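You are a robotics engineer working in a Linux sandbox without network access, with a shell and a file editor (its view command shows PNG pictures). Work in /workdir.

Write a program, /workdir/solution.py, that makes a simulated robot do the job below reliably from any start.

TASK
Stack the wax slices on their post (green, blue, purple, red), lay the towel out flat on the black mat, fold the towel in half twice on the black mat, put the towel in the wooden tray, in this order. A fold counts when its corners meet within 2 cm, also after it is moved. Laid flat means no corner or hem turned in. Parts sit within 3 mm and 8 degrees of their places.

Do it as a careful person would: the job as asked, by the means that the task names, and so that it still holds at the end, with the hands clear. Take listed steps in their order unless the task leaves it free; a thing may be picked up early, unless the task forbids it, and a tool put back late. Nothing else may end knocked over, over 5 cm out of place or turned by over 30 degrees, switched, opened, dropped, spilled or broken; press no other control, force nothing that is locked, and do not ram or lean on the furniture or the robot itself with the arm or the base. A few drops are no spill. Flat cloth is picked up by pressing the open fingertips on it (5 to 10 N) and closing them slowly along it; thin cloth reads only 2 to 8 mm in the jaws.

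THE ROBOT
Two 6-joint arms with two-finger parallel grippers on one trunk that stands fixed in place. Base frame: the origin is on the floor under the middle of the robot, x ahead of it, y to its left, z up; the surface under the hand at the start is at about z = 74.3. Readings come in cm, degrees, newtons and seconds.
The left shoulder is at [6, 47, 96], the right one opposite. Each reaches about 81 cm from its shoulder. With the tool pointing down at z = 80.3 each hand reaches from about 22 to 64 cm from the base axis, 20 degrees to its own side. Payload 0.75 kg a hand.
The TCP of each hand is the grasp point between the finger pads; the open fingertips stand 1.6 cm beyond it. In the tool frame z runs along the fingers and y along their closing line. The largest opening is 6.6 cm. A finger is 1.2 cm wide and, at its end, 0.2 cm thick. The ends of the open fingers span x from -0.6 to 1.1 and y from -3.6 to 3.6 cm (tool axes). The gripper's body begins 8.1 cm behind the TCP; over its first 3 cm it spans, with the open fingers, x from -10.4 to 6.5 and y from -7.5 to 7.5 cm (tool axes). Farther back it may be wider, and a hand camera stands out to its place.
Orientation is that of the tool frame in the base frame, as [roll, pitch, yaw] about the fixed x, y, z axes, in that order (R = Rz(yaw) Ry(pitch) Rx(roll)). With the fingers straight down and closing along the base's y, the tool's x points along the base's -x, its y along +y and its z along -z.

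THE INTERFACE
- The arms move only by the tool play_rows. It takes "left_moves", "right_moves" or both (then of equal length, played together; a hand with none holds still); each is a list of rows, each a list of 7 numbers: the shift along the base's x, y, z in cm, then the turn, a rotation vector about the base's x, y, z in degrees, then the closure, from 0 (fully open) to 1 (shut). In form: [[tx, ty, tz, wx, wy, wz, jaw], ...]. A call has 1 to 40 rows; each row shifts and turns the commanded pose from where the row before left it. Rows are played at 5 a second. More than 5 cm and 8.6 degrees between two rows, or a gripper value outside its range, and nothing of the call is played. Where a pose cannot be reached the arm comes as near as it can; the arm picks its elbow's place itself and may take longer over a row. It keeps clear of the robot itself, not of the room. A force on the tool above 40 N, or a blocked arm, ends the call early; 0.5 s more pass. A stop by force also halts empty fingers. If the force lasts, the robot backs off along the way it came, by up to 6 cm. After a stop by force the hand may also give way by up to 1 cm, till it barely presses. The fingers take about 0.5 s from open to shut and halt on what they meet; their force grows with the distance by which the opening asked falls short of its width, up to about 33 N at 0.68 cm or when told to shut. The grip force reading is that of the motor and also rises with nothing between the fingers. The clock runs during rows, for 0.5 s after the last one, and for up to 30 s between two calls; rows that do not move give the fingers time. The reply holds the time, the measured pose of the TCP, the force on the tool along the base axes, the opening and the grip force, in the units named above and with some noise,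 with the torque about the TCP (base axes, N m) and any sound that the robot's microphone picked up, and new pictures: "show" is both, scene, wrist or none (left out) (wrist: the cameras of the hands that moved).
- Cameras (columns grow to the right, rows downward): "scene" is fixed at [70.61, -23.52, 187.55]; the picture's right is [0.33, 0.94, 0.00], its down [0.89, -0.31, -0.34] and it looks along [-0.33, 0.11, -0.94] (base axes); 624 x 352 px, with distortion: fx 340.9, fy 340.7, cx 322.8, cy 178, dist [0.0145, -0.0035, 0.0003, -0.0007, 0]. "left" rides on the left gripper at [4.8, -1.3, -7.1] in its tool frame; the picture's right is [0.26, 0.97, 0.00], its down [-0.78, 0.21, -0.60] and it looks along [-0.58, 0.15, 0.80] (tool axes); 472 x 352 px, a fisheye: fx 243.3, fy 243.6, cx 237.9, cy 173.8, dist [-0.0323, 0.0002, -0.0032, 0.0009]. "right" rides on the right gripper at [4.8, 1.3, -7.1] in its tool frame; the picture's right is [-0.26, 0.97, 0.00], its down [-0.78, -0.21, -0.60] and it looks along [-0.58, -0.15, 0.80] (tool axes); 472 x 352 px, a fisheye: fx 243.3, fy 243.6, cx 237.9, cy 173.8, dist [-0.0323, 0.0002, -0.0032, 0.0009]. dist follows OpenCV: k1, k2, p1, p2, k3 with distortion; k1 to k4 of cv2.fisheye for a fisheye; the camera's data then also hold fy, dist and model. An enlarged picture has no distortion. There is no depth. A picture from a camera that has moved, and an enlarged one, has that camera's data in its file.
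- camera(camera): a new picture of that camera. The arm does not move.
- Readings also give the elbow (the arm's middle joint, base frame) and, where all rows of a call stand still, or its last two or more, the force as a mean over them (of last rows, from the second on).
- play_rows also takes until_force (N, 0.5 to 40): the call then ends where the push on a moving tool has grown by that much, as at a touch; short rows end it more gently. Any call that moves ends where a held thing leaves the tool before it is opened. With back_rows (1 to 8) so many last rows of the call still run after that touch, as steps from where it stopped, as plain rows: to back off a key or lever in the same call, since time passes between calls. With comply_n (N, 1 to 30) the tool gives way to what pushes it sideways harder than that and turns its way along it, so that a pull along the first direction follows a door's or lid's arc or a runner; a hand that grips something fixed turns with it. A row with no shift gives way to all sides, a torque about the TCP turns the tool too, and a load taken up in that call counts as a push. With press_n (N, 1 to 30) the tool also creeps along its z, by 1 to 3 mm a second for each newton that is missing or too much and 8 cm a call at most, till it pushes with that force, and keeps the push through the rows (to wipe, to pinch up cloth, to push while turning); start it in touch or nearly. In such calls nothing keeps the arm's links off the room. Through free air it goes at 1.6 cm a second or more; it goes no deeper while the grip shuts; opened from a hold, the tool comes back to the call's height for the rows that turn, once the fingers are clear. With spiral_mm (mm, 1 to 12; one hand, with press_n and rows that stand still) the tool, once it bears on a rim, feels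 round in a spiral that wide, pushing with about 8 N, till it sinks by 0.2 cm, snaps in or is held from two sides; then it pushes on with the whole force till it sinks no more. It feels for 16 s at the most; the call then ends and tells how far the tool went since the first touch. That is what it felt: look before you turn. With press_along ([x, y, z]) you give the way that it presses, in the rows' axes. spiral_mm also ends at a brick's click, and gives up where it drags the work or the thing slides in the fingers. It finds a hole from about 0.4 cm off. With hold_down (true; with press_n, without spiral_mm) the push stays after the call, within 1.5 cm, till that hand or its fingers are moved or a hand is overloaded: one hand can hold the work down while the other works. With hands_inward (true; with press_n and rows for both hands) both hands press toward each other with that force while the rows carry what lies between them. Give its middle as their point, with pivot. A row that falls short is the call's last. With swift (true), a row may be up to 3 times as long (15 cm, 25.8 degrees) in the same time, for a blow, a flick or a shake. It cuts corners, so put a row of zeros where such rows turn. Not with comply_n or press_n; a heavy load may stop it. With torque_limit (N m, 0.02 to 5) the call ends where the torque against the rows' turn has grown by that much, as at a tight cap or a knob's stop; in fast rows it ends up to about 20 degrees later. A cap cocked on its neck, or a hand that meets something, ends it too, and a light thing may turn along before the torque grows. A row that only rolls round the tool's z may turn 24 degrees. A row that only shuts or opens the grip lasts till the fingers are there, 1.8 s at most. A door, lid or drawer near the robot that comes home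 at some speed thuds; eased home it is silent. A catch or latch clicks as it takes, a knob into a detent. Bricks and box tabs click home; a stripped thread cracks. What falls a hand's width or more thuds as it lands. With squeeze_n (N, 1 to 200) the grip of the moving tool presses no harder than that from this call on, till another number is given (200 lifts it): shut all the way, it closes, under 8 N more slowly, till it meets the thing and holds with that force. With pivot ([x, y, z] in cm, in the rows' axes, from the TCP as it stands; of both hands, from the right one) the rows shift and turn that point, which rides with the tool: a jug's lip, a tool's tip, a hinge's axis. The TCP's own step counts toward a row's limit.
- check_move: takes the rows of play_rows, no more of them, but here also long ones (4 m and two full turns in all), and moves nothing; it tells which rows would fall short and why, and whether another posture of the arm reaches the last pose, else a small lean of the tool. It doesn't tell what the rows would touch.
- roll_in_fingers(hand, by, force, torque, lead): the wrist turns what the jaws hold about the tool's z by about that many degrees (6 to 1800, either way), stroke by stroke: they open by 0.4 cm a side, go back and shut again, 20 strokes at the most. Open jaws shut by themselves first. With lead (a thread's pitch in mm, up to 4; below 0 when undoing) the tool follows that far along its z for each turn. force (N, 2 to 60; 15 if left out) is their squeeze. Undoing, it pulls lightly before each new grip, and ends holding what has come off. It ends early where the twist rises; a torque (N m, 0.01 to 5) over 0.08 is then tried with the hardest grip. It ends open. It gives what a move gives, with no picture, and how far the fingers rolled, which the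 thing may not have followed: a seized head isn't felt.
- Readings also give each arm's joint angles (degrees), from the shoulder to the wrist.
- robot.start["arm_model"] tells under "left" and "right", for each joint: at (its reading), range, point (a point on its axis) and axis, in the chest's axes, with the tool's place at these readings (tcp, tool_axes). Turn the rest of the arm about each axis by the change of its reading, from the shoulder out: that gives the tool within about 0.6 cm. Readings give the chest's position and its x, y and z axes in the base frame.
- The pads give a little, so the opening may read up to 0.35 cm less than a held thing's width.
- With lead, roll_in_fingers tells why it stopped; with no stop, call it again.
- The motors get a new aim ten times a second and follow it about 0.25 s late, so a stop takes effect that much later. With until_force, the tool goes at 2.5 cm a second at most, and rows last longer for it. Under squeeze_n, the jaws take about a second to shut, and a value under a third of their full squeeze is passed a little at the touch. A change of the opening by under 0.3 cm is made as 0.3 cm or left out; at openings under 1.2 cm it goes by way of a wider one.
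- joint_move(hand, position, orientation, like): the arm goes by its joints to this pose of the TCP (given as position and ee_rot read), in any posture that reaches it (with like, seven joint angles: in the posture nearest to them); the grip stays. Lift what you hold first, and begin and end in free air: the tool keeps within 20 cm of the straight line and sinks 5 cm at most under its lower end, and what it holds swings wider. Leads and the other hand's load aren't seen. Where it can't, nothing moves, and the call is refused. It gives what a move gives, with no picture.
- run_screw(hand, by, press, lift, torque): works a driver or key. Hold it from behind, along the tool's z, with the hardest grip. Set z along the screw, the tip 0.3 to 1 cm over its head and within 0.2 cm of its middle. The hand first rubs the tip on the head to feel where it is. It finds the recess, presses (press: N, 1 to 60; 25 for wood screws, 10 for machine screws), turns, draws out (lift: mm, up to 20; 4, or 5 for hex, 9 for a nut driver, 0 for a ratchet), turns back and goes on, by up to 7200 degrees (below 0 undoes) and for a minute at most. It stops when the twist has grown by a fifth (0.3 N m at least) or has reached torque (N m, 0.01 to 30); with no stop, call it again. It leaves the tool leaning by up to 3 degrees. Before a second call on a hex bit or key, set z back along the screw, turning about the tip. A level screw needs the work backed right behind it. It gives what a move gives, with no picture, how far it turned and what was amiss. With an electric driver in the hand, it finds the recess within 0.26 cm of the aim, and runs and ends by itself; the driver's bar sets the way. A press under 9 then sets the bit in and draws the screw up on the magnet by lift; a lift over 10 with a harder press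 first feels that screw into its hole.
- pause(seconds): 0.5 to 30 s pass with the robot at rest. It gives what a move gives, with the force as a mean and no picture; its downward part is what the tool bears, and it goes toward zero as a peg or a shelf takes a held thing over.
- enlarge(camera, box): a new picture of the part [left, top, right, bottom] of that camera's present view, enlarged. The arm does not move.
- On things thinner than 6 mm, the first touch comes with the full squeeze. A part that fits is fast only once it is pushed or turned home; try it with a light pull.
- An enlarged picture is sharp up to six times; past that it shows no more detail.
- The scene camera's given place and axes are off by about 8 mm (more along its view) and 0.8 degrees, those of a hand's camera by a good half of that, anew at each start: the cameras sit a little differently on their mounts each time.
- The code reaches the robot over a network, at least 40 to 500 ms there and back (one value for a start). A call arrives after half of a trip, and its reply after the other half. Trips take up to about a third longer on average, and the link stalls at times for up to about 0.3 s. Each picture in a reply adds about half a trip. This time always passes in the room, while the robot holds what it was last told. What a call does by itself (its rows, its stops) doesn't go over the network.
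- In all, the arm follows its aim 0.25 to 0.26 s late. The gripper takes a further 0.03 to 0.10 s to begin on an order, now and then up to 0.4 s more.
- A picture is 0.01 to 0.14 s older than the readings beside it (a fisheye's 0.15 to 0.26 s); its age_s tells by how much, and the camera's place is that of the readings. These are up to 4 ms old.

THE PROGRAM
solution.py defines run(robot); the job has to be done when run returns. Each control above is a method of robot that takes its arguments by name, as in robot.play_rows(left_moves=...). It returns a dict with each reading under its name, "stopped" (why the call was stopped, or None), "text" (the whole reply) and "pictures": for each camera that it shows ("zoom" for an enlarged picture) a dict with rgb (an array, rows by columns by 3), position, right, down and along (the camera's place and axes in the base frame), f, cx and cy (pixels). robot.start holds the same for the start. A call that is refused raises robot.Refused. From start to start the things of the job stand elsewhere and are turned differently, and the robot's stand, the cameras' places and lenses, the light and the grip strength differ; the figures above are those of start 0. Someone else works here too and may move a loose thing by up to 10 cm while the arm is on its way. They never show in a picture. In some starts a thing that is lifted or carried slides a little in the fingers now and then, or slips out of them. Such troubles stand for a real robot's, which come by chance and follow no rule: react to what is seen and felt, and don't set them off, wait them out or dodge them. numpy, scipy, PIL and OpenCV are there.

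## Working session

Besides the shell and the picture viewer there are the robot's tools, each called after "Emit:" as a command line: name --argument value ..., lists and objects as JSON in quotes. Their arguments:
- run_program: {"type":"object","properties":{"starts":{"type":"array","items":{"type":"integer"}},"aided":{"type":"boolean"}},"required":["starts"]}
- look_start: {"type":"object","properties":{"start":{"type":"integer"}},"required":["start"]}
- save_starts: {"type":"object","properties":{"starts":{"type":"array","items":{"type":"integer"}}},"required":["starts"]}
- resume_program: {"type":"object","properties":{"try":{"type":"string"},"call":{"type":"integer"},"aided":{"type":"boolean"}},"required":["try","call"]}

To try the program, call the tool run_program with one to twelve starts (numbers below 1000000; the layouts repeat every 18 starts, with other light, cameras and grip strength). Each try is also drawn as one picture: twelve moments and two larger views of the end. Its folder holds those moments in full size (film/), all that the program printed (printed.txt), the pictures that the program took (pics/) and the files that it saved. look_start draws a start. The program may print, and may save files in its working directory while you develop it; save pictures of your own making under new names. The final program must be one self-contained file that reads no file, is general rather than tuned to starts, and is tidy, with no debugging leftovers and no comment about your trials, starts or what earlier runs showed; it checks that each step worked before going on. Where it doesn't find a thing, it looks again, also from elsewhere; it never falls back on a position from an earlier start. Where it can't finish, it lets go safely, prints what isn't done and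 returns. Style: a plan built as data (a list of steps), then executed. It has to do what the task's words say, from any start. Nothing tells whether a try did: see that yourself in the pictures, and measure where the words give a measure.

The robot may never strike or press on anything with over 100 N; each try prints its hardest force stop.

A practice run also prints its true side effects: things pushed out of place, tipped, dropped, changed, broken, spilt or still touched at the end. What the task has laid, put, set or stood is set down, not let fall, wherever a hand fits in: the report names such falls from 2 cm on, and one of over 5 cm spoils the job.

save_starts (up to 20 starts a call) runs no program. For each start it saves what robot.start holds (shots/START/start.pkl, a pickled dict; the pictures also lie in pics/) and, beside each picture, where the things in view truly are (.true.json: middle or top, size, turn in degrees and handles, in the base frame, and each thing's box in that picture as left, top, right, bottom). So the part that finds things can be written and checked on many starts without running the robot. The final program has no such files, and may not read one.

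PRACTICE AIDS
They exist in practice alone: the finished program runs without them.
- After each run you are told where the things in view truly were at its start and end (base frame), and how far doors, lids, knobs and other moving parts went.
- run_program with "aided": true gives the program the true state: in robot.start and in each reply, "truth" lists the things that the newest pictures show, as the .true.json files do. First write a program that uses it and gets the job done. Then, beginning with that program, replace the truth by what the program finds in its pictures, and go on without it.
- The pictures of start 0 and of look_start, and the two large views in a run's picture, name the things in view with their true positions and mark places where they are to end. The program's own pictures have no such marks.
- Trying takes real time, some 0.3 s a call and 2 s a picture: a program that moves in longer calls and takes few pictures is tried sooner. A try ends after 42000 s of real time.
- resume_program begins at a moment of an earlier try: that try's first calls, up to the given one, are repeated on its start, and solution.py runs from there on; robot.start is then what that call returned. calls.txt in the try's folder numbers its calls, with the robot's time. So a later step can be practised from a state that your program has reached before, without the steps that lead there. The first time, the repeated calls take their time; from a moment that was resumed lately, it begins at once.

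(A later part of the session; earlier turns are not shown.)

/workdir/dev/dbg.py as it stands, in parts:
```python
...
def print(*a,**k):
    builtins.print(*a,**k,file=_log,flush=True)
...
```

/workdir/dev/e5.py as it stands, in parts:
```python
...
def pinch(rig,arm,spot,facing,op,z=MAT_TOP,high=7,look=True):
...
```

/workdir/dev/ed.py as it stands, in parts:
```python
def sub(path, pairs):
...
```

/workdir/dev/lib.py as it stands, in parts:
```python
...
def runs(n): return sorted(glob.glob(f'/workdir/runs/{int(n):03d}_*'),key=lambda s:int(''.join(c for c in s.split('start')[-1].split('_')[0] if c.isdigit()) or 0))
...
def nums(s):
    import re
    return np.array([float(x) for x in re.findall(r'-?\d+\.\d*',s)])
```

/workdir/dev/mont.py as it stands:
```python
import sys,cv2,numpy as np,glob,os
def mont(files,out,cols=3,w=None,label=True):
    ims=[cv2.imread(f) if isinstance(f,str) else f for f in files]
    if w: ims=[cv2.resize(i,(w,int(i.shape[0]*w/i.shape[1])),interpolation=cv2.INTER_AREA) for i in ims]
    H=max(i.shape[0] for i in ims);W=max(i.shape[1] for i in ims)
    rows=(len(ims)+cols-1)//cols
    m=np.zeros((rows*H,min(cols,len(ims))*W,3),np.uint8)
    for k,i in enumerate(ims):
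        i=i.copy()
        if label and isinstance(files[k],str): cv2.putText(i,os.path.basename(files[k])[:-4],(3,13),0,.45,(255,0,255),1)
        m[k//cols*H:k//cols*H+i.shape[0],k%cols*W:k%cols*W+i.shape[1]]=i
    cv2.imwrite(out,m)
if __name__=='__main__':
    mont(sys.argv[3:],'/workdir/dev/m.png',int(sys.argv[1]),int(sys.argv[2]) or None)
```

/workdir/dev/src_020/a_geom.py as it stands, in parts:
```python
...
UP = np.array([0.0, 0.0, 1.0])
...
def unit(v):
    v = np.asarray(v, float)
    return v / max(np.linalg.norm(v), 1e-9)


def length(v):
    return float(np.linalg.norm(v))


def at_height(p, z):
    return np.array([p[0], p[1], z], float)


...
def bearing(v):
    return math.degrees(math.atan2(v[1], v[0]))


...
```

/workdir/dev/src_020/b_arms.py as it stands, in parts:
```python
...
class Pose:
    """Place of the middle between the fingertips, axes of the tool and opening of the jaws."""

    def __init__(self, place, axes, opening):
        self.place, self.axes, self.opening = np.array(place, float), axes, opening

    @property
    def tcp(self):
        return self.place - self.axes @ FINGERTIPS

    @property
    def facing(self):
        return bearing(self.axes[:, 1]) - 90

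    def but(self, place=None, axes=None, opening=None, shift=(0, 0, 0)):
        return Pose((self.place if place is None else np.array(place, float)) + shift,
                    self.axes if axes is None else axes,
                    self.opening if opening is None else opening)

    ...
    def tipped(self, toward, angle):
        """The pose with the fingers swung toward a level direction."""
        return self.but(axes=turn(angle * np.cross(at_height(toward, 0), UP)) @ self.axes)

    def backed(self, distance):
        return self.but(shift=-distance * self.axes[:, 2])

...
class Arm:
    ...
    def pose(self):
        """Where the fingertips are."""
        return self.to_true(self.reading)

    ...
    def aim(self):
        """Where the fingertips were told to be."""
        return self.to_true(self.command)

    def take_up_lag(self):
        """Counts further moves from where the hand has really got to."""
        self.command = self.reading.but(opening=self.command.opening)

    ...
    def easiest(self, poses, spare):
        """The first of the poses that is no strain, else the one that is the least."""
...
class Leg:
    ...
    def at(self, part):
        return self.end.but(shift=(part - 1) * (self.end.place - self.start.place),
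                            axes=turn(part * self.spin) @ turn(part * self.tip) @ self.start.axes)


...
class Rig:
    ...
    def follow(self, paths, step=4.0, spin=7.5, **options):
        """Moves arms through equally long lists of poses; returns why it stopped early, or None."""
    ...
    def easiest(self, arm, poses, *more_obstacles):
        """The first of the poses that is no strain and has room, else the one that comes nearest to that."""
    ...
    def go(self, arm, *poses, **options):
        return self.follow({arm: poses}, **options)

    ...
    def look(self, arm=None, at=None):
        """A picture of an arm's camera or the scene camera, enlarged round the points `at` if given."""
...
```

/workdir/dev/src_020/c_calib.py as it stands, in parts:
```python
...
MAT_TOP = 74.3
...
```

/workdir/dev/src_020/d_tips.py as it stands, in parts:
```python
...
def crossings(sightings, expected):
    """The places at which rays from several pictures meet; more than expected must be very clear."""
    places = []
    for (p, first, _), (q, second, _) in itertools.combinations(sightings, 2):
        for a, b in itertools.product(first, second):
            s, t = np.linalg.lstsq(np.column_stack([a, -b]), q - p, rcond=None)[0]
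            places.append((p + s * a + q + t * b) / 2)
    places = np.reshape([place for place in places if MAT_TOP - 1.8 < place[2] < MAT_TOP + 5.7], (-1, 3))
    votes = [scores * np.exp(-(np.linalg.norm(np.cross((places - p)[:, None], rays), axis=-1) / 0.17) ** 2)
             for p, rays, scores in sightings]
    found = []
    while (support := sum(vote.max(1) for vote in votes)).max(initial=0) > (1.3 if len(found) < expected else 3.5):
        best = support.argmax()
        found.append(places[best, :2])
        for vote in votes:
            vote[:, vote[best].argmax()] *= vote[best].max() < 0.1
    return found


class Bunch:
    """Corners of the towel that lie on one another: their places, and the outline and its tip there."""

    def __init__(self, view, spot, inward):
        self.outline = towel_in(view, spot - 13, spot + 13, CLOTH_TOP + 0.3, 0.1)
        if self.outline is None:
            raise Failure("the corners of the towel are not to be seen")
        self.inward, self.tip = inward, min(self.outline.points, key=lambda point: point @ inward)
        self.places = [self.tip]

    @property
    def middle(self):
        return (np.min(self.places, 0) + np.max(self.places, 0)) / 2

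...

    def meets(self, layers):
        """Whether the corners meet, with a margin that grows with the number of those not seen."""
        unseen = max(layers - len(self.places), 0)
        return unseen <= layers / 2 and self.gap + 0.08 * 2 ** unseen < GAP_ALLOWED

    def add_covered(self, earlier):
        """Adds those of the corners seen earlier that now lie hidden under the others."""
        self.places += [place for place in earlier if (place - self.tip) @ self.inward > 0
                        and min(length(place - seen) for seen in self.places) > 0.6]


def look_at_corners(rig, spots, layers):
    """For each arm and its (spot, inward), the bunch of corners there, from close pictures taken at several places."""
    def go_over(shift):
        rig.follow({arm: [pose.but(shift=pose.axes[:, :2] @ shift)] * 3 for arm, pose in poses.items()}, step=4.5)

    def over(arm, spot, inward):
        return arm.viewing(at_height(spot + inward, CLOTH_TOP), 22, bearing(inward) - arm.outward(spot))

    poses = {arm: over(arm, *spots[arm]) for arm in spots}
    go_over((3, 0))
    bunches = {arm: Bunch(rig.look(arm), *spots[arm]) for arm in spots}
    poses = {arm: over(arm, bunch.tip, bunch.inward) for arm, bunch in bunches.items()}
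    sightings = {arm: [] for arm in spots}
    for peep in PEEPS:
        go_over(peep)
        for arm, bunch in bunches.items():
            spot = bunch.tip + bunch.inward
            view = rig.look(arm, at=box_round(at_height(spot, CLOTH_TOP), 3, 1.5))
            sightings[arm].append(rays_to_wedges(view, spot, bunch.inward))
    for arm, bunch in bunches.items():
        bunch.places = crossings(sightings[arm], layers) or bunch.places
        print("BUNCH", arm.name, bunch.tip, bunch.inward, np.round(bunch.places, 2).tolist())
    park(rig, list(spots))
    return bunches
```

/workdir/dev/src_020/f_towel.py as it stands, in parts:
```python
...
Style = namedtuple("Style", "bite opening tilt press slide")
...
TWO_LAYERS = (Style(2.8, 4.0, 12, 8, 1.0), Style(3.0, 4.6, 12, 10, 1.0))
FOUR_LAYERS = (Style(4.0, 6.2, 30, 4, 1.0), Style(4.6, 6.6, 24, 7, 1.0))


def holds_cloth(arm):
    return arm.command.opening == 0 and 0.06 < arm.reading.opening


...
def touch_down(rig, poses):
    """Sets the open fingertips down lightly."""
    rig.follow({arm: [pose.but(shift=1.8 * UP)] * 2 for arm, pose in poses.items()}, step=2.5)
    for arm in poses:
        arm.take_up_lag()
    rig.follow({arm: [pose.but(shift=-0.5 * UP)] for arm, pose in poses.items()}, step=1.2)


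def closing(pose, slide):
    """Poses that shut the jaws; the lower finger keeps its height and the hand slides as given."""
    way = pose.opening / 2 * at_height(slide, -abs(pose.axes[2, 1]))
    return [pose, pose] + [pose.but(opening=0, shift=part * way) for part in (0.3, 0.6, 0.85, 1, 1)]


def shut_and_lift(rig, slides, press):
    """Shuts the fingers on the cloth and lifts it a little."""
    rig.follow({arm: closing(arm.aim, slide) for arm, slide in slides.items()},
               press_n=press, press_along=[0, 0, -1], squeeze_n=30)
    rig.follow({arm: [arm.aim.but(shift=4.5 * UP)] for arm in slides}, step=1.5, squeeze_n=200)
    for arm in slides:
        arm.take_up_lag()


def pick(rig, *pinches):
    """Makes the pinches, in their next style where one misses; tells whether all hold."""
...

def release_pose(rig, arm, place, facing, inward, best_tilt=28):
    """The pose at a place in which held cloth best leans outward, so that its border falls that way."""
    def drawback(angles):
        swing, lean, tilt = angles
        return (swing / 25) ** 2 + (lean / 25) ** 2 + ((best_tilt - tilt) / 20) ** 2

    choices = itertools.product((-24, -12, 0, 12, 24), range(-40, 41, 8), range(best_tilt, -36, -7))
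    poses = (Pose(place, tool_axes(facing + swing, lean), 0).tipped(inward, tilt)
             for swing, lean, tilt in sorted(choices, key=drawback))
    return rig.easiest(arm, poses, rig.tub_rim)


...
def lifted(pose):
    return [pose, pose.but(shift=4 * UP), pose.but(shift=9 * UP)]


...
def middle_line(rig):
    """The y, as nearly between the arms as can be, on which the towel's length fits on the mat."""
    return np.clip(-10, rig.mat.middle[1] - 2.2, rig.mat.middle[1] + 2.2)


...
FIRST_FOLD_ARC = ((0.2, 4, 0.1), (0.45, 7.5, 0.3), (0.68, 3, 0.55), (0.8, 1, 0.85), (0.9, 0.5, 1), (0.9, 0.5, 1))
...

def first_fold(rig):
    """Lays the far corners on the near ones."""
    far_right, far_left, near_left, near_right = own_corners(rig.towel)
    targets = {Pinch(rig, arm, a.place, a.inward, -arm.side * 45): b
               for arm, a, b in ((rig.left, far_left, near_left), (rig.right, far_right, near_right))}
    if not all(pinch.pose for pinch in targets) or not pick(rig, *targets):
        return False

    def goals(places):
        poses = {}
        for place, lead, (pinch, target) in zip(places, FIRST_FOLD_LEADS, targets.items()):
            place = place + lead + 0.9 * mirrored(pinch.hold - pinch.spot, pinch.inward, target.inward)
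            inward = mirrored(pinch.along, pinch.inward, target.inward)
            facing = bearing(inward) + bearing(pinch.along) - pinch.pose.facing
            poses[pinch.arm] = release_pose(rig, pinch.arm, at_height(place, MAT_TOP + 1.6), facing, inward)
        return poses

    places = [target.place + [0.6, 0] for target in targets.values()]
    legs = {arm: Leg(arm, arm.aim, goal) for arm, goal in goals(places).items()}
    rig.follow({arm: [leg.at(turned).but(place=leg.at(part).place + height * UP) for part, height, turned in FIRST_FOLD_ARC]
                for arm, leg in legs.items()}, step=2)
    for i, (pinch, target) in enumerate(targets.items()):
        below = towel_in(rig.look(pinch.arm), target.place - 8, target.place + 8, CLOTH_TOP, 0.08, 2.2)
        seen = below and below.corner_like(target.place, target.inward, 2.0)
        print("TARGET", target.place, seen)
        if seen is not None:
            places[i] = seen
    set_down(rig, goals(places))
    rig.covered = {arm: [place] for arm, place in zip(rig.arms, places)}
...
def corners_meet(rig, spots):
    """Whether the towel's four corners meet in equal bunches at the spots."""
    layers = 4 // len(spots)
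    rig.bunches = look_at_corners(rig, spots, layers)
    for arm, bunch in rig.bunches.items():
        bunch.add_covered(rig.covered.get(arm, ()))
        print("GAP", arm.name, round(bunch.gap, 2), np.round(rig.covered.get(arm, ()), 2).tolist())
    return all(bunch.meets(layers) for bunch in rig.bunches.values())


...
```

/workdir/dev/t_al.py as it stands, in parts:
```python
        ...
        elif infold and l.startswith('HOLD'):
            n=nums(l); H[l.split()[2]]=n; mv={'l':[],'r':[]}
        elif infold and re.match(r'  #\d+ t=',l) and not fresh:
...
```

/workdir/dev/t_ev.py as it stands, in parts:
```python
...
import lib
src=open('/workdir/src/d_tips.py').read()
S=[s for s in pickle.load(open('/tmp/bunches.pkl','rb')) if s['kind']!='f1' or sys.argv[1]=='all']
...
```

```bash
cd /workdir/dev; cat lib.py; grep HOLD ../runs/020_start58/log.txt | head -3; sed -i 's/n=nums(l); H\[l.split()\[2\]\]=n;/n=np.r_[int(l.split()[1]),nums(l)]; H[l.split()[2]]=n;/' t_al.py; python3 t_al.py 020
```

```text
import glob,pickle,sys,os
for _f in sorted(glob.glob('/workdir/src/*.py')): exec(compile(open(_f).read(),_f,'exec'))
from mont import mont
np.set_printoptions(precision=2,suppress=True,linewidth=170)
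def records(run,kind):
    out=[]
    with open(run+'/rec.pkl','rb') as f:
        while True:
            try: r=pickle.load(f)
            except Exception: break
            if r['kind']!=kind: continue
            if kind=='view':
                v=View.__new__(View); v.__dict__=r['view']; v.rgb=np.ascontiguousarray(cv2.imdecode(v.rgb,1)[...,::-1]); r['view']=v
                if r['pose']: r['pose']=Pose(**r['pose'])
            out.append(r)
    return out
def runs(n): return sorted(glob.glob(f'/workdir/runs/{int(n):03d}_*'),key=lambda s:int(''.join(c for c in s.split('start')[-1].split('_')[0] if c.isdigit()) or 0))
def tag(img,text):
    img=np.ascontiguousarray(img[...,::-1]); cv2.putText(img,text,(3,20),0,.7,(255,0,255),2); return img
def rig_of(run):
    import types,re
    with open(run+'/state.pkl','rb') as f:
        start=pickle.load(f)
        while True:
            try: s=pickle.load(f)
            except Exception: break
    rig=Rig(types.SimpleNamespace(start=start)); rig.scene_error=s['scene_error']; rig.tub_rim=np.array([[200.,200,79]])
    for a in rig.arms: a.__dict__.update(s['arms'][a.name]); a.command=Pose(**a.command)
    rig.mat=Rectangle(s['mat'][0],MAT_SIZE,s['mat'][1])
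    m=re.search(r'^TRAY .*',open(run+'/log.txt').read(),re.M)
    if m:
        n=nums(m[0]); rig.tray=Rectangle(n[:2],n[2:4],n[4]); rig.obstacles['tray']=rig.tray.border(TRAY_RIM)
    return rig
def nums(s):
    import re
    return np.array([float(x) for x in re.findall(r'-?\d+\.\d*',s)])
HOLD 0 right [0.77 3.37] [-0.04  1.  ] 0.24
HOLD 0 left [ 2.37 -1.74] [ 0.82 -0.57] 0.26
HOLD 0 right [2.64 0.88] [0.97 0.23] 0.23
020_start65   Bx 66 Cx 67 y 16 | B-A  -3.4   3.6 C-D  -6.1  10.6 | along  -100  107 try 00 op 0.30 0.30 | f  -168  -192 lean  20  20 err [-0.3 -1.2  1.7] [-0.5  1.4  1.8] z 78.1 78.2
020_start58   Bx 62 Cx 65 y 15 | B-A  -1.2   0.6 C-D  -3.3   1.7 | along  -132  134 try 00 op 0.27 0.23 | f  -148  -220 lean  19  20 err [-0.1 -0.5  1.3] [-0.1  0.4  1.4] z 77.7 77.9
020_start65   Bx 68 Cx 66 y 12 | B-A  -2.1   0.7 C-D  -3.0   1.5 | along  -121   94 try 00 op 0.22 0.22 | f  -160  -197 lean  20  20 err [-0.1 -0.4  1.5] [0.3 0.4 2.1] z 78.0 78.6
020_start58   Bx 64 Cx 62 y 14 | B-A  -0.9   1.4 C-D  -2.2   2.5 | along  -132  131 try 00 op 0.23 0.23 | f  -147  -224 lean  20  21 err [-0.  -0.3  1.6] [0.3 0.4 1.5] z 77.9 78.0
020_start58   Bx 62 Cx 64 y 17 | B-A  -0.6  -0.2 C-D  -2.0   3.0 | along  -133  129 try 00 op 0.26 0.23 | f  -137  -208 lean  19  20 err [ 0.3 -0.3  1.5] [0.3 0.2 1.6] z 77.9 78.0
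020_start58   Bx 61 Cx 62 y 16 | B-A  -0.5   0.5 C-D  -1.9   1.6 | along  -124  140 try 00 op 0.26 0.24 | f  -136  -224 lean  20  21 err [ 0.2 -0.6  1.7] [0.2 0.5 1.5] z 78.1 78.0
020_start71   Bx 56 Cx 58 y 9 | B-A  -1.7   0.0 C-D  -0.6   1.6 | along  -129  140 try 00 op 0.28 0.25 | f  -135  -223 lean  27  18 err [ 0.5 -0.2  1.3] [0.4 0.4 1.9] z 77.8 78.4
020_start54   Bx 57 Cx 57 y 9 | B-A  -1.6  -0.6 C-D  -1.0   1.4 | along  -142  128 try 00 op 0.27 0.26 | f  -139  -228 lean  21  13 err [ 0.1 -0.3  1.4] [0.6 0.1 1.5] z 77.8 78.0
020_start55   Bx 64 Cx 68 y 15 | B-A  -0.3  -0.4 C-D  -1.5   0.4 | along  -116  125 try 01 op 0.23 0.23 | f  -155  -198 lean  20  20 err [ 0.4 -0.5  2.1] [-0.1  0.3  1.3] z 78.6 77.8
020_start55   Bx 63 Cx 62 y 14 | B-A  -0.9   1.0 C-D  -0.3   1.6 | along  -138  123 try 00 op 0.24 0.24 | f  -146  -222 lean  20  23 err [ 0.2 -0.2  1.3] [0.1 0.5 1.6] z 77.9 78.1
020_start57   Bx 56 Cx 57 y 9 | B-A   0.0  -0.2 C-D  -0.9   1.3 | along  -125  149 try 00 op 0.22 0.25 | f  -137  -220 lean  26  18 err [ 0.5 -0.5  1.8] [0.4 0.6 1.8] z 78.2 78.4
020_start61   Bx 58 Cx 57 y 4 | B-A  -0.9  -0.2 C-D  -0.5   1.2 | along  -139  138 try 00 op 0.26 0.27 | f  -128  -223 lean  25  18 err [ 0.4 -0.2  1.4] [0.2 0.6 1.6] z 77.8 78.2
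020_start70   Bx 57 Cx 57 y 6 | B-A  -0.8   0.2 C-D  -0.9   1.1 | along  -126  144 try 00 op 0.17 0.29 | f  -141  -225 lean  26  18 err [ 0.6 -0.2  1.4] [0.5 0.5 1.6] z 78.0 78.2
020_start61   Bx 57 Cx 57 y 5 | B-A  -0.8   0.4 C-D  -0.8   0.9 | along  -136  128 try 00 op 0.27 0.26 | f  -147  -222 lean  12  18 err [ 0.3 -0.1  1.6] [0.6 0.3 1.7] z 78.0 78.4
020_start63   Bx 58 Cx 57 y 7 | B-A   0.5   0.3 C-D  -0.8   1.1 | along  -131  140 try 00 op 0.22 0.30 | f  -138  -224 lean  26  18 err [ 0.3 -0.1  1.4] [0.3 0.5 1.6] z 77.8 78.0
020_start58   Bx 62 Cx 63 y 16 | B-A   0.5  -1.1 C-D  -0.6   2.2 | along  -126  135 try 00 op 0.26 0.26 | f  -150  -224 lean  19  20 err [ 0.2 -0.2  1.2] [0.2 0.1 1.5] z 77.7 78.0
020_start61   Bx 58 Cx 57 y 7 | B-A  -0.6  -0.1 C-D   0.8   1.3 | along  -123  147 try 00 op 0.16 0.26 | f  -150  -235 lean  18  25 err [ 0.4 -0.2  1.7] [1.  0.2 1.7] z 78.1 78.2
020_start70   Bx 56 Cx 58 y 7 | B-A  25.0  -9.8 C-D  -0.6   2.4 | along  -116  149 try 00 op 1.51 0.29 | f  -146  -224 lean  25  18 err [ 0.  -0.   0.7] [0.6 0.5 1.9] z 77.3 78.4
020_start54   Bx 57 Cx 56 y 10 | B-A  -0.5   0.4 C-D  -0.3   1.2 | along  -138  130 try 00 op 0.29 0.26 | f  -141  -230 lean  20  22 err [ 0.3 -0.3  1.5] [0.6 0.1 1.5] z 77.9 78.1
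020_start63   Bx 56 Cx 59 y 9 | B-A   0.3  -0.1 C-D  -0.5   1.2 | along  -129  142 try 00 op 0.26 0.26 | f  -138  -222 lean  26  17 err [ 0.4 -0.1  1.4] [0.2 0.4 1.5] z 77.8 78.0
020_start66   Bx 57 Cx 57 y 16 | B-A  -0.5   0.3 C-D   0.0   1.2 | along  -138  117 try 00 op 0.23 0.26 | f  -125  -212 lean  20  23 err [ 0.7 -0.2  1.9] [0.3 0.5 1.7] z 78.4 78.2
020_start66   Bx 57 Cx 58 y 16 | B-A   1.2   0.1 C-D  -0.5   1.9 | along  -136  121 try 00 op 0.23 0.23 | f  -138  -213 lean  30  23 err [ 0.6 -0.2  1.6] [0.5 0.5 1.8] z 78.1 78.4
020_start66   Bx 57 Cx 58 y 17 | B-A   0.2   0.1 C-D  -0.5   1.2 | along  -133  138 try 00 op 0.23 0.26 | f  -134  -233 lean  21  20 err [ 0.6 -0.5  2. ] [0.5 0.1 1.6] z 78.4 78.1
020_start69   Bx 57 Cx 57 y 16 | B-A   0.2  -0.3 C-D  -0.4   1.3 | along  -132  124 try 00 op 0.24 0.24 | f  -155  -233 lean  21  19 err [ 0.2 -0.4  1.5] [0.6 0.1 1.6] z 78.0 78.2
020_start54   Bx 57 Cx 57 y 12 | B-A   0.0  -1.1 C-D  -0.3   1.7 | along  -126  144 try 00 op 0.18 0.26 | f  -140  -224 lean  19  14 err [ 0.5 -0.4  1.8] [0.5 0.3 1.6] z 78.1 78.1
020_start58   Bx 63 Cx 63 y 15 | B-A  -0.3  -0.4 C-D   0.2   1.0 | along  -122  136 try 00 op 0.26 0.21 | f  -145  -223 lean  19  21 err [ 0.2 -0.3  1.4] [0.4 0.2 1.6] z 77.7 78.1
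020_start71   Bx 57 Cx 58 y 8 | B-A  -0.1   0.9 C-D  -0.1   1.9 | along  -133  127 try 00 op 0.25 0.25 | f  -140  -220 lean  27  14 err [ 0.3 -0.5  1.7] [0.2 0.8 1.8] z 78.2 78.2
020_start68   Bx 58 Cx 58 y 15 | B-A   0.0   0.3 C-D   0.3   2.0 | along  -134  135 try 20 op 0.39 0.28 | f  -139  -238 lean  20  20 err [ 0.4 -0.2  1.4] [ 0.2 -0.2  0.4] z 77.9 77.0
020_start68   Bx 60 Cx 57 y 14 | B-A   0.0   0.4 C-D   0.1   1.6 | along  -136  132 try 00 op 0.22 0.25 | f  -158  -227 lean  20  21 err [ 0.1 -0.3  1.4] [0.6 0.2 1.6] z 77.9 78.2
020_start54   Bx 57 Cx 58 y 12 | B-A   0.8   0.5 C-D   0.1   1.7 | along  -130  141 try 00 op 0.26 0.24 | f  -140  -208 lean  20  21 err [ 0.5 -0.1  1.5] [0.1 0.6 1.5] z 77.9 77.9
020_start61   Bx 57 Cx 57 y 8 | B-A   0.1  -0.4 C-D   0.5   0.9 | along  -131  140 try 00 op 0.27 0.26 | f  -127  -239 lean  25  22 err [ 0.4 -0.2  1.8] [0.9 0.5 1.6] z 78.2 78.0
020_start66   Bx 57 Cx 57 y 16 | B-A   0.1   0.4 C-D   0.5   1.8 | along  -138  133 try 00 op 0.26 0.23 | f  -126  -237 lean  20  20 err [ 0.5 -0.   1.4] [0.7 0.2 1.8] z 77.9 78.4
020_start68   Bx 57 Cx 58 y 14 | B-A   0.2  -0.6 C-D   0.8   1.4 | along  -138  135 try 00 op 0.22 0.25 | f  -127  -239 lean  19  20 err [ 0.5 -0.4  1.8] [0.7 0.2 2. ] z 78.2 78.5
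020_start58   Bx 62 Cx 62 y 14 | B-A   0.3   0.5 C-D   0.4   1.6 | along  -139  124 try 00 op 0.26 0.24 | f  -148  -223 lean  20  20 err [ 0.3 -0.3  1.6] [0.2 0.2 1.5] z 78.0 78.0
020_start65   Bx 66 Cx 66 y 17 | B-A   0.6  -0.2 C-D   0.3   1.5 | along  -103  122 try 00 op 0.26 0.26 | f  -159  -206 lean  18  20 err [ 0.3 -0.3  1.8] [0.2 0.4 1.6] z 78.2 78.0
020_start68   Bx 57 Cx 57 y 16 | B-A   0.9  -0.2 C-D   0.4   1.5 | along  -135  131 try 00 op 0.25 0.25 | f  -136  -235 lean  20  20 err [ 0.6 -0.1  1.4] [0.6 0.4 1.7] z 77.9 78.3
020_start58   Bx 66 Cx 64 y 15 | B-A   1.9  -0.2 C-D   0.6   1.2 | along  -125  128 try 00 op 0.23 0.26 | f  -166  -228 lean  19  20 err [ 0.2 -0.2  1.3] [0.4 0.  1.4] z 77.7 77.8
020_start70   Bx 56 Cx 59 y 7 | B-A   1.0   0.0 C-D   0.9   1.2 | along  -125  142 try 00 op 0.24 0.24 | f  -137  -224 lean  26  18 err [ 0.4 -0.   1.4] [0.3 0.4 1.6] z 77.9 78.2
```

```bash
cd /workdir/dev; cat > t_al2.py <<'E'
from lib import *
import re
rows=[]
for b in sys.argv[1:]:
  for r in runs(b):
    s=r.split('/')[-1]; infold=False; H={}; laid=None; last={}; fresh=False
    for l in open(r+'/log.txt'):
        if l.startswith('LAID'): laid=np.reshape(nums(l)[:12],(4,3))
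        if l.startswith('STEP'): infold='once' in l; H={} if infold else H; mv={'l':[],'r':[]}; fresh=False
        elif infold and l.startswith('HOLD'):
            k=l.split()[2][0]; H[k]=(mv[k][-2],len(mv[k]),nums(l))
        elif infold and re.match(r'  #\d+ t=',l) and not fresh:
            m=re.search(r' ([lr]) n=(\d+) at \[(.*?)\] f=(\S+) l=(\S+) err \[(.*?)\]',l)
            mv[m[1]].append((int(m[2]),np.array(m[3].split(),float),float(m[4]),float(m[5]),np.array(m[6].split(),float)))
        elif l.startswith('DID'): fresh='True' in l
        elif infold and l.startswith('OFFSETS') and fresh and 'once' in l:
            n=nums(l); fresh=False; infold=False
            L,R=H['l'],H['r']; a,c=mv['l'][L[1]],mv['r'][R[1]]; a2,c2=mv['l'][-4 if len(mv['l'])<L[1]+3 else L[1]+2],mv['r'][R[1]+2]
            rows.append((n[0]+n[3],f"{s:13s} Bx {laid[1,0]:.0f} Cx {laid[2,0]:.0f} | B-A {n[0]:5.1f} {n[1]:5.1f} C-D {n[3]:5.1f} {n[4]:5.1f} | pick f {L[0][2]:4.0f} {R[0][2]:4.0f} lean {L[0][3]:3.0f} {R[0][3]:3.0f} span {length(L[0][1]-R[0][1]):.1f} -> {length(a[1]-c[1]):.1f} {length(a2[1]-c2[1]):.1f} rows {a[0]} BC {length(laid[1]-laid[2]):.1f} AD {length(laid[0]-laid[3]):.1f} AB {length(laid[0]-laid[1]):.1f} CD {length(laid[2]-laid[3]):.1f} hold {L[2][:2].round(1)} {R[2][:2].round(1)}"))
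for _,t in sorted(rows): print(t)
E
python3 t_al2.py 020
```

```text
020_start65   Bx 66 Cx 67 | B-A  -3.4   3.6 C-D  -6.1  10.6 | pick f  -10   17 lean  33  34 span 29.2 -> 29.1 30.9 rows 27 BC 35.2 AD 36.0 AB 27.7 CD 27.2 hold [-1.2 -2.5] [-1.4  2.5]
020_start65   Bx 68 Cx 66 | B-A  -2.1   0.7 C-D  -3.0   1.5 | pick f  -31    3 lean  44  25 span 31.6 -> 30.4 30.0 rows 27 BC 33.7 AD 36.1 AB 27.8 CD 27.4 hold [-1.7 -2.2] [-1.   2.6]
020_start58   Bx 62 Cx 65 | B-A  -1.2   0.6 C-D  -3.3   1.7 | pick f  -42   43 lean  30  30 span 31.0 -> 31.5 31.9 rows 21 BC 34.4 AD 35.7 AB 27.3 CD 27.9 hold [-2.2 -1.8] [-1.8  2.1]
020_start58   Bx 64 Cx 62 | B-A  -0.9   1.4 C-D  -2.2   2.5 | pick f  -42   41 lean  36  20 span 31.9 -> 31.8 31.8 rows 21 BC 34.9 AD 35.8 AB 28.0 CD 27.8 hold [-1.9 -1.8] [-2.   2.4]
020_start54   Bx 57 Cx 57 | B-A  -1.6  -0.6 C-D  -1.0   1.4 | pick f  -51   38 lean  23   5 span 31.1 -> 32.0 31.4 rows 19 BC 35.1 AD 35.9 AB 27.7 CD 27.4 hold [-2.1 -1.6] [-1.9  2.4]
020_start58   Bx 62 Cx 64 | B-A  -0.6  -0.2 C-D  -2.0   3.0 | pick f  -43   39 lean  26  32 span 29.4 -> 31.9 30.8 rows 21 BC 33.6 AD 36.0 AB 27.0 CD 27.9 hold [-2.  -2.1] [-1.6  2.2]
020_start58   Bx 61 Cx 62 | B-A  -0.5   0.5 C-D  -1.9   1.6 | pick f  -34   50 lean  24  24 span 31.5 -> 31.4 30.8 rows 21 BC 34.1 AD 35.7 AB 26.7 CD 27.3 hold [-1.7 -2.5] [-2.1  1.9]
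020_start71   Bx 56 Cx 58 | B-A  -1.7   0.0 C-D  -0.6   1.6 | pick f  -39   50 lean  21   6 span 31.7 -> 31.4 31.6 rows 19 BC 35.2 AD 35.7 AB 27.5 CD 27.5 hold [-1.8 -2.2] [-2.3  2. ]
020_start55   Bx 64 Cx 68 | B-A  -0.3  -0.4 C-D  -1.5   0.4 | pick f  -26   34 lean  27  45 span 30.0 -> 31.1 30.7 rows 23 BC 33.5 AD 36.2 AB 28.2 CD 27.4 hold [-1.4 -2. ] [-2.2  2.1]
020_start70   Bx 57 Cx 57 | B-A  -0.8   0.2 C-D  -0.9   1.1 | pick f  -35   54 lean  27   4 span 32.2 -> 31.4 31.4 rows 21 BC 34.9 AD 35.6 AB 26.9 CD 27.4 hold [-1.7 -2.2] [-2.4  1.7]
020_start61   Bx 57 Cx 57 | B-A  -0.8   0.4 C-D  -0.8   0.9 | pick f  -46   38 lean  26   5 span 30.6 -> 31.7 31.0 rows 21 BC 34.3 AD 35.8 AB 27.4 CD 27.3 hold [-2.  -1.8] [-2.5  2.3]
020_start61   Bx 58 Cx 57 | B-A  -0.9  -0.2 C-D  -0.5   1.2 | pick f  -50   47 lean  32   5 span 29.6 -> 31.1 31.3 rows 19 BC 33.3 AD 35.8 AB 27.7 CD 27.6 hold [-2.2 -2.1] [-2.6  1.7]
020_start55   Bx 63 Cx 62 | B-A  -0.9   1.0 C-D  -0.3   1.6 | pick f  -47   33 lean  32  18 span 30.6 -> 30.7 30.8 rows 21 BC 34.7 AD 35.2 AB 28.0 CD 26.5 hold [-2.2 -1.7] [-1.7  2.6]
020_start57   Bx 56 Cx 57 | B-A   0.0  -0.2 C-D  -0.9   1.3 | pick f  -34   58 lean  19   4 span 31.4 -> 31.2 31.6 rows 21 BC 34.4 AD 35.8 AB 27.6 CD 27.6 hold [-1.7 -2.6] [-2.8  1.5]
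020_start54   Bx 57 Cx 56 | B-A  -0.5   0.4 C-D  -0.3   1.2 | pick f  -48   40 lean  20   5 span 31.7 -> 31.6 31.8 rows 19 BC 35.4 AD 35.4 AB 27.5 CD 27.5 hold [-2.1 -2. ] [-2.2  2.2]
020_start66   Bx 57 Cx 57 | B-A  -0.5   0.3 C-D   0.0   1.2 | pick f  -48   27 lean  12   7 span 32.3 -> 31.0 30.8 rows 22 BC 35.9 AD 35.3 AB 27.8 CD 27.2 hold [-2.1 -1.8] [-1.4  2.5]
020_start63   Bx 58 Cx 57 | B-A   0.5   0.3 C-D  -0.8   1.1 | pick f  -41   50 lean  25   5 span 32.1 -> 31.5 31.5 rows 21 BC 35.4 AD 35.7 AB 27.7 CD 27.7 hold [-1.7 -2.1] [-2.3  1.8]
020_start54   Bx 57 Cx 57 | B-A   0.0  -1.1 C-D  -0.3   1.7 | pick f  -36   53 lean  16   5 span 31.2 -> 31.8 31.2 rows 21 BC 34.7 AD 35.8 AB 25.7 CD 27.7 hold [-1.4 -2.2] [-2.5  1.7]
020_start66   Bx 57 Cx 58 | B-A   0.2   0.1 C-D  -0.5   1.2 | pick f  -43   47 lean  10  14 span 31.0 -> 31.2 31.2 rows 19 BC 34.5 AD 36.0 AB 27.6 CD 27.8 hold [-2.1 -2.1] [-2.2  1.9]
020_start63   Bx 56 Cx 59 | B-A   0.3  -0.1 C-D  -0.5   1.2 | pick f  -39   51 lean  20   6 span 31.7 -> 31.9 31.5 rows 21 BC 35.1 AD 36.2 AB 27.6 CD 27.7 hold [-1.6 -2.2] [-2.2  1.9]
020_start69   Bx 57 Cx 57 | B-A   0.2  -0.3 C-D  -0.4   1.3 | pick f  -41   34 lean  14   8 span 32.5 -> 31.8 31.6 rows 21 BC 35.5 AD 35.6 AB 27.3 CD 28.0 hold [-1.9 -2. ] [-1.9  2.2]
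020_start71   Bx 57 Cx 58 | B-A  -0.1   0.9 C-D  -0.1   1.9 | pick f  -43   36 lean  26   6 span 31.5 -> 31.1 31.9 rows 21 BC 34.6 AD 36.2 AB 27.8 CD 27.2 hold [-1.8 -2.2] [-2.1  2.1]
020_start58   Bx 62 Cx 63 | B-A   0.5  -1.1 C-D  -0.6   2.2 | pick f  -36   45 lean  24  26 span 30.4 -> 31.9 30.5 rows 21 BC 34.3 AD 35.6 AB 26.9 CD 27.7 hold [-1.8 -2. ] [-2.1  2.2]
020_start58   Bx 63 Cx 63 | B-A  -0.3  -0.4 C-D   0.2   1.0 | pick f  -31   46 lean  28  24 span 31.4 -> 31.7 30.3 rows 21 BC 34.6 AD 35.7 AB 27.4 CD 27.0 hold [-1.8 -2.4] [-2.2  2.1]
020_start68   Bx 60 Cx 57 | B-A   0.0   0.4 C-D   0.1   1.6 | pick f  -45   42 lean  22   7 span 32.6 -> 31.7 30.9 rows 21 BC 35.4 AD 36.2 AB 27.8 CD 27.6 hold [-2.  -1.9] [-2.   2.2]
020_start61   Bx 58 Cx 57 | B-A  -0.6  -0.1 C-D   0.8   1.3 | pick f  -33   57 lean  27   4 span 31.8 -> 31.9 31.2 rows 21 BC 35.6 AD 35.8 AB 28.0 CD 27.9 hold [-1.6 -2.3] [-2.2  1.8]
020_start68   Bx 58 Cx 58 | B-A   0.0   0.3 C-D   0.3   2.0 | pick f  -43   45 lean  18  10 span 32.0 -> 31.1 30.5 rows 19 BC 35.6 AD 35.7 AB 28.1 CD 27.8 hold [-3.2 -3.2] [-2.3  2. ]
020_start61   Bx 57 Cx 57 | B-A   0.1  -0.4 C-D   0.5   0.9 | pick f  -40   50 lean  20   4 span 31.2 -> 32.1 31.4 rows 19 BC 35.0 AD 35.9 AB 27.6 CD 27.8 hold [-1.7 -2. ] [-2.2  1.8]
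020_start66   Bx 57 Cx 57 | B-A   0.1   0.4 C-D   0.5   1.8 | pick f  -48   42 lean  12   8 span 32.5 -> 32.0 32.0 rows 19 BC 35.5 AD 35.5 AB 27.5 CD 28.0 hold [-2.2 -1.8] [-2.4  1.9]
020_start58   Bx 62 Cx 62 | B-A   0.3   0.5 C-D   0.4   1.6 | pick f  -49   34 lean  32  17 span 31.6 -> 32.0 31.2 rows 21 BC 34.6 AD 35.7 AB 27.2 CD 27.0 hold [-2.2 -1.5] [-1.7  2.4]
020_start66   Bx 57 Cx 58 | B-A   1.2   0.1 C-D  -0.5   1.9 | pick f  -46   31 lean  11   8 span 33.4 -> 31.6 31.8 rows 21 BC 35.7 AD 35.8 AB 27.2 CD 27.7 hold [-2.2 -1.9] [-2.  2.]
020_start65   Bx 66 Cx 66 | B-A   0.6  -0.2 C-D   0.3   1.5 | pick f  -13   32 lean  32  32 span 31.5 -> 31.4 30.6 rows 23 BC 35.8 AD 35.9 AB 26.5 CD 27.7 hold [-1.2 -2.6] [-1.8  2.1]
020_start54   Bx 57 Cx 58 | B-A   0.8   0.5 C-D   0.1   1.7 | pick f  -40   51 lean  16   8 span 30.1 -> 31.3 31.6 rows 21 BC 33.8 AD 35.5 AB 27.0 CD 28.0 hold [-1.9 -2.2] [-2.5  1.8]
020_start68   Bx 57 Cx 58 | B-A   0.2  -0.6 C-D   0.8   1.4 | pick f  -47   45 lean  17  10 span 31.8 -> 31.7 31.0 rows 19 BC 34.5 AD 36.0 AB 27.6 CD 27.5 hold [-2.1 -2.1] [-2.1  2.1]
020_start68   Bx 57 Cx 57 | B-A   0.9  -0.2 C-D   0.4   1.5 | pick f  -45   40 lean  12   8 span 33.0 -> 31.6 31.4 rows 19 BC 35.9 AD 35.3 AB 27.7 CD 27.4 hold [-2.  -1.8] [-2.   2.1]
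020_start70   Bx 56 Cx 59 | B-A   1.0   0.0 C-D   0.9   1.2 | pick f  -34   51 lean  24   5 span 32.5 -> 31.8 31.2 rows 21 BC 35.8 AD 36.0 AB 26.2 CD 28.2 hold [-1.6 -2.5] [-2.2  2. ]
020_start58   Bx 66 Cx 64 | B-A   1.9  -0.2 C-D   0.6   1.2 | pick f  -34   38 lean  40  24 span 31.4 -> 32.1 30.6 rows 23 BC 35.1 AD 36.3 AB 27.4 CD 28.2 hold [-2.1 -2.1] [-1.8  2.5]
020_start70   Bx 56 Cx 58 | B-A  25.0  -9.8 C-D  -0.6   2.4 | pick f  -24   58 lean  22   4 span 34.1 -> 31.3 32.0 rows 22 BC 35.3 AD 35.5 AB 26.6 CD 27.4 hold [-1.1 -2.3] [-2.5  1.7]
```

```bash
cd /workdir/dev; cat ed.py; cat > ed21.py <<'E'
from ed import sub
sub('b_arms.py',[('''    def but(self, place=None''','''    @property
    def lean(self):
        return bearing(-self.axes[2, [2, 0]])

    def but(self, place=None''')])
sub('d_tips.py',[('''        found.append(places[best, :2])
''','''        if all(length(places[best] - place) > 0.4 for place in found):
            found.append(places[best])
'''),('''    return found
''','''    return [place[:2] for place in found]
'''),
('def __init__(self, view, spot, inward):','def __init__(self, view, spot, inward, layers):'),
('        self.places = [self.tip]\n','        self.places, self.layers = [self.tip], layers\n'),
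('    def meets(self, layers):','    @property\n    def meets(self):'),
('max(layers - len(self.places), 0)\n        return unseen <= layers / 2','max(self.layers - len(self.places), 0)\n        return unseen <= self.layers / 2'),
(('''        self.places += [place for place in earlier''','''

def look_at_corners'''),'''        def distance(place):
            return min(length(place - seen) for seen in self.places)

        hidden = [place for place in earlier if (place - self.tip) @ self.inward > 0 and distance(place) > 0.6]
        self.places += sorted(hidden, key=distance, reverse=True)[:max(self.layers - len(self.places), 0)]
'''),
('Bunch(rig.look(arm), *spots[arm])','Bunch(rig.look(arm), *spots[arm], layers)')])
sub('f_towel.py',[('''    layers = 4 // len(spots)
    rig.bunches = look_at_corners(rig, spots, layers)''','''    rig.bunches = look_at_corners(rig, spots, 4 // len(spots))'''),
('bunch.meets(layers)','bunch.meets'),
('rig.mat.middle[1] - 2.2, rig.mat.middle[1] + 2.2)','rig.mat.middle[1] - 2.2, rig.mat.middle[1] + 1)'),
('''    """Sets the open fingertips down lightly."""
    rig.follow({arm: [pose.but(shift=1.8 * UP)] * 2 for arm, pose in poses.items()}, step=2.5)
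''','''    """Sets the open fingertips down lightly; they pass the tub's rim at a distance."""
    def above(pose):
        away = at_height(min((pose.place - rig.tub_rim)[:, :2], key=length), 0)
        return pose.backed(5.5).but(shift=np.clip(8 - length(away), 0, 3) * unit(away))

    rig.follow({arm: [above(pose), *[pose.but(shift=1.8 * UP)] * 2] for arm, pose in poses.items()}, step=2.5)
'''),
('''    """Shuts the fingers on the cloth and lifts it a little."""
    rig.follow({arm: closing(arm.aim, slide) for arm, slide in slides.items()},''','''    """Shuts the fingers on the cloth and lifts it a little; what is too thick for cloth is put back."""
    starts = {arm: arm.aim for arm in slides}
    rig.follow({arm: closing(starts[arm], slide) for arm, slide in slides.items()},'''),
('''    for arm in slides:
        arm.take_up_lag()


def pick(''','''    for arm, start in starts.items():
        if arm.reading.opening > THICKEST_PINCH:
            rig.go(arm, arm.aim.but(shift=-4.5 * UP), start, start, *lifted(start), step=1.5)
        arm.take_up_lag()


def pick('''),
('''def holds_cloth(arm):
    return arm.command.opening == 0 and 0.06 < arm.reading.opening''','''def holds_cloth(arm):
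    return arm.command.opening == 0 and arm.reading.opening > THINNEST_PINCH'''),
('''Style(4.6, 6.6, 24, 7, 1.0))
''','''Style(4.6, 6.6, 24, 7, 1.0))
THINNEST_PINCH, THICKEST_PINCH = 0.06, 1.35
'''),
('def release_pose(rig, arm, place, facing, inward, best_tilt=28):','def release_pose(rig, arm, place, facing, inward, best_tilt=28, best_lean=0):'),
('(lean / 25) ** 2 + ((best_tilt','((best_lean - lean) / 25) ** 2 + ((best_tilt'),
('''    """Lays the far corners on the near ones."""''','''    """Lays the far corners on the near ones; the hands keep most of their lean, so that the pinched folds stay level."""'''),
('''at_height(place, MAT_TOP + 1.6), facing, inward)
''','''at_height(place, MAT_TOP + 1.6), facing, inward,
                                            best_lean=max(pinch.pose.lean - 8, 0))
'''),
('''    rig.follow({arm: [leg.at(turned).but(place=leg.at(part).place + height * UP) for part, height, turned in FIRST_FOLD_ARC]
                for arm, leg in legs.items()}, step=2)''','''    rig.follow({arm: [with_room(rig, arm, leg.at(turned).but(place=leg.at(part).place + height * UP))
                      for part, height, turned in FIRST_FOLD_ARC] for arm, leg in legs.items()}, step=2)'''),
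('''def first_fold(rig):''','''def with_room(rig, arm, pose):
    """The pose with the hand's body swung over the mat as far as it takes to pass the things beside it."""
    return rig.easiest(arm, (pose.tipped([0, arm.side], angle) for angle in range(0, 31, 5)), rig.tub_rim)


def first_fold(rig):''')])
E
python3 ed21.py; cd ..; diff -r src dev/src_020 | head -120; cd dev; for r in ../runs/020_*; do echo $r $(grep -m1 RINGS $r/log.txt | sed 's/.*)\]//') $(grep -A60 "STEP fold the towel once" $r/log.txt | grep TARGET | head -4 | cut -c7-); done
```

```text
def sub(path, pairs):
    path='/workdir/src/'+path; s=open(path).read()
    for a,b in pairs:
        if isinstance(a,tuple):
            i=s.index(a[0]); j=s.index(a[1],i) if a[1] else len(s); s=s[:i]+b+s[j:]
        else:
            assert s.count(a)==1,(a,s.count(a)); s=s.replace(a,b)
    open(path,'w').write(s)
diff -r src/b_arms.py dev/src_020/b_arms.py
33,36d32
<     @property
<     def lean(self):
<         return bearing(-self.axes[2, [2, 0]])
< 
diff -r src/d_tips.py dev/src_020/d_tips.py
52,53c52
<         if all(length(places[best] - place) > 0.4 for place in found):
<             found.append(places[best])
---
>         found.append(places[best, :2])
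56c55
<     return [place[:2] for place in found]
---
>     return found
62c61
<     def __init__(self, view, spot, inward, layers):
---
>     def __init__(self, view, spot, inward):
67c66
<         self.places, self.layers = [self.tip], layers
---
>         self.places = [self.tip]
77,78c76
<     @property
<     def meets(self):
---
>     def meets(self, layers):
80,81c78,79
<         unseen = max(self.layers - len(self.places), 0)
<         return unseen <= self.layers / 2 and self.gap + 0.08 * 2 ** unseen < GAP_ALLOWED
---
>         unseen = max(layers - len(self.places), 0)
>         return unseen <= layers / 2 and self.gap + 0.08 * 2 ** unseen < GAP_ALLOWED
85,89c83,84
<         def distance(place):
<             return min(length(place - seen) for seen in self.places)
< 
<         hidden = [place for place in earlier if (place - self.tip) @ self.inward > 0 and distance(place) > 0.6]
<         self.places += sorted(hidden, key=distance, reverse=True)[:max(self.layers - len(self.places), 0)]
---
>         self.places += [place for place in earlier if (place - self.tip) @ self.inward > 0
>                         and min(length(place - seen) for seen in self.places) > 0.6]
102c97
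<     bunches = {arm: Bunch(rig.look(arm), *spots[arm], layers) for arm in spots}
---
>     bunches = {arm: Bunch(rig.look(arm), *spots[arm]) for arm in spots}
diff -r src/f_towel.py dev/src_020/f_towel.py
11d10
< THINNEST_PINCH, THICKEST_PINCH = 0.06, 1.35
15c14
<     return arm.command.opening == 0 and arm.reading.opening > THINNEST_PINCH
---
>     return arm.command.opening == 0 and 0.06 < arm.reading.opening
64,69c63,64
<     """Sets the open fingertips down lightly; they pass the tub's rim at a distance."""
<     def above(pose):
<         away = at_height(min((pose.place - rig.tub_rim)[:, :2], key=length), 0)
<         return pose.backed(5.5).but(shift=np.clip(8 - length(away), 0, 3) * unit(away))
< 
<     rig.follow({arm: [above(pose), *[pose.but(shift=1.8 * UP)] * 2] for arm, pose in poses.items()}, step=2.5)
---
>     """Sets the open fingertips down lightly."""
>     rig.follow({arm: [pose.but(shift=1.8 * UP)] * 2 for arm, pose in poses.items()}, step=2.5)
82,84c77,78
<     """Shuts the fingers on the cloth and lifts it a little; what is too thick for cloth is put back."""
<     starts = {arm: arm.aim for arm in slides}
<     rig.follow({arm: closing(starts[arm], slide) for arm, slide in slides.items()},
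---
>     """Shuts the fingers on the cloth and lifts it a little."""
>     rig.follow({arm: closing(arm.aim, slide) for arm, slide in slides.items()},
87,89c81
<     for arm, start in starts.items():
<         if arm.reading.opening > THICKEST_PINCH:
<             rig.go(arm, arm.aim.but(shift=-4.5 * UP), start, start, *lifted(start), step=1.5)
---
>     for arm in slides:
117c109
< def release_pose(rig, arm, place, facing, inward, best_tilt=28, best_lean=0):
---
> def release_pose(rig, arm, place, facing, inward, best_tilt=28):
121c113
<         return (swing / 25) ** 2 + ((best_lean - lean) / 25) ** 2 + ((best_tilt - tilt) / 20) ** 2
---
>         return (swing / 25) ** 2 + (lean / 25) ** 2 + ((best_tilt - tilt) / 20) ** 2
179c171
<     return np.clip(-10, rig.mat.middle[1] - 2.2, rig.mat.middle[1] + 1)
---
>     return np.clip(-10, rig.mat.middle[1] - 2.2, rig.mat.middle[1] + 2.2)
358,362d349
< def with_room(rig, arm, pose):
<     """The pose with the hand's body swung over the mat as far as it takes to pass the things beside it."""
<     return rig.easiest(arm, (pose.tipped([0, arm.side], angle) for angle in range(0, 31, 5)), rig.tub_rim)
< 
< 
364c351
<     """Lays the far corners on the near ones; the hands keep most of their lean, so that the pinched folds stay level."""
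---
>     """Lays the far corners on the near ones."""
377,378c364
<             poses[pinch.arm] = release_pose(rig, pinch.arm, at_height(place, MAT_TOP + 1.6), facing, inward,
<                                             best_lean=max(pinch.pose.lean - 8, 0))
---
>             poses[pinch.arm] = release_pose(rig, pinch.arm, at_height(place, MAT_TOP + 1.6), facing, inward)
383,384c369,370
<     rig.follow({arm: [with_room(rig, arm, leg.at(turned).but(place=leg.at(part).place + height * UP))
<                       for part, height, turned in FIRST_FOLD_ARC] for arm, leg in legs.items()}, step=2)
---
>     rig.follow({arm: [leg.at(turned).but(place=leg.at(part).place + height * UP) for part, height, turned in FIRST_FOLD_ARC]
>                 for arm, leg in legs.items()}, step=2)
438c424,425
<     rig.bunches = look_at_corners(rig, spots, 4 // len(spots))
---
>     layers = 4 // len(spots)
>     rig.bunches = look_at_corners(rig, spots, layers)
442c429
<     return all(bunch.meets for bunch in rig.bunches.values())
---
>     return all(bunch.meets(layers) for bunch in rig.bunches.values())
../runs/020_start54 [30.4 29.9 73.98] [29.72 11.93] [30.37 11.64] [ 29.57 -23.97] [ 29.86 -23.69] [29.86 11.95] None [ 28.95 -23.53] [ 29.99 -23.53]
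../runs/020_start55 [41.2 28.6 73.98] [35.36 13.89] [35.92 12.81] [ 40.58 -22.45] [ 40.19 -21.84] [34.92 14.89] None [ 35.98 -20.7 ] [ 36.55 -20.22]
../runs/020_start57 [31.9 20.3 73.98] [29.04 7.55] [29.54 7.53] [ 29.78 -28.97] [ 30.03 -28.32]
../runs/020_start58 [40.2 40.5 73.98] [36.17 16.52] None [ 37.28 -19.7 ] [ 38.47 -19.6 ] [35.84 16.66] [35.45 15.79] [ 37.13 -19.85] [ 37.67 -19.52]
../runs/020_start61 [28.7 19.1 73.98] [30.29 8.05] [30.77 7.55] [ 28.52 -28.13] [ 29.21 -27.89] [28.65 8.4 ] [29.21 7.3 ] [ 28.94 -28.06] [ 29.42 -27.44]
../runs/020_start63 [30.8 18.9 73.98] [29.83 7.39] [30.47 7.07] [ 29.31 -28.5 ] [ 29.75 -28.41] [28.52 7.6 ] [28.94 7.09] [ 31.14 -28.67] [ 31.66 -28.15]
../runs/020_start65 [44.9 28.4 73.98] [40.03 15.65] [39.91 14.81] [ 39.37 -20.51] [ 38.88 -20.01] [38.31 16.44] None [ 39.91 -20.03] [ 39.8 -19.41]
../runs/020_start66 [36.5 28.1 73.98] [29.85 16.44] None [ 29.97 -19.42] [ 30.12 -19.18] [29.68 16.96] None [ 30.06 -18.69] [ 29.74 -18.28]
../runs/020_start68 [30.1 27.7 73.98] [30.58 15.34] None [ 30.32 -20.49] [ 31.67 -20.31] [30.09 16.23] [30.57 15. ] [ 30.37 -20.17] [ 31.43 -19.77]
../runs/020_start69 [35.1 34.9 73.98] [30.11 17.4 ] [30.52 16.61] [ 29.79 -18.85] [ 31.03 -18.8 ]
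../runs/020_start70 [35.1 14.4 73.98] [30.03 4.43] None [ 30.17 -31.33] [ 30.67 -31. ] [29.68 5.08] [29.76 4.57] [ 30.78 -31.14] [ 31.12 -30.74]
../runs/020_start71 [32.5 19.4 73.98] [29.92 8.44] None [ 31.66 -27.94] [ 32.01 -27.29] [28.3 6.98] None [ 31.33 -28.93] [ 31.68 -28.39]
```

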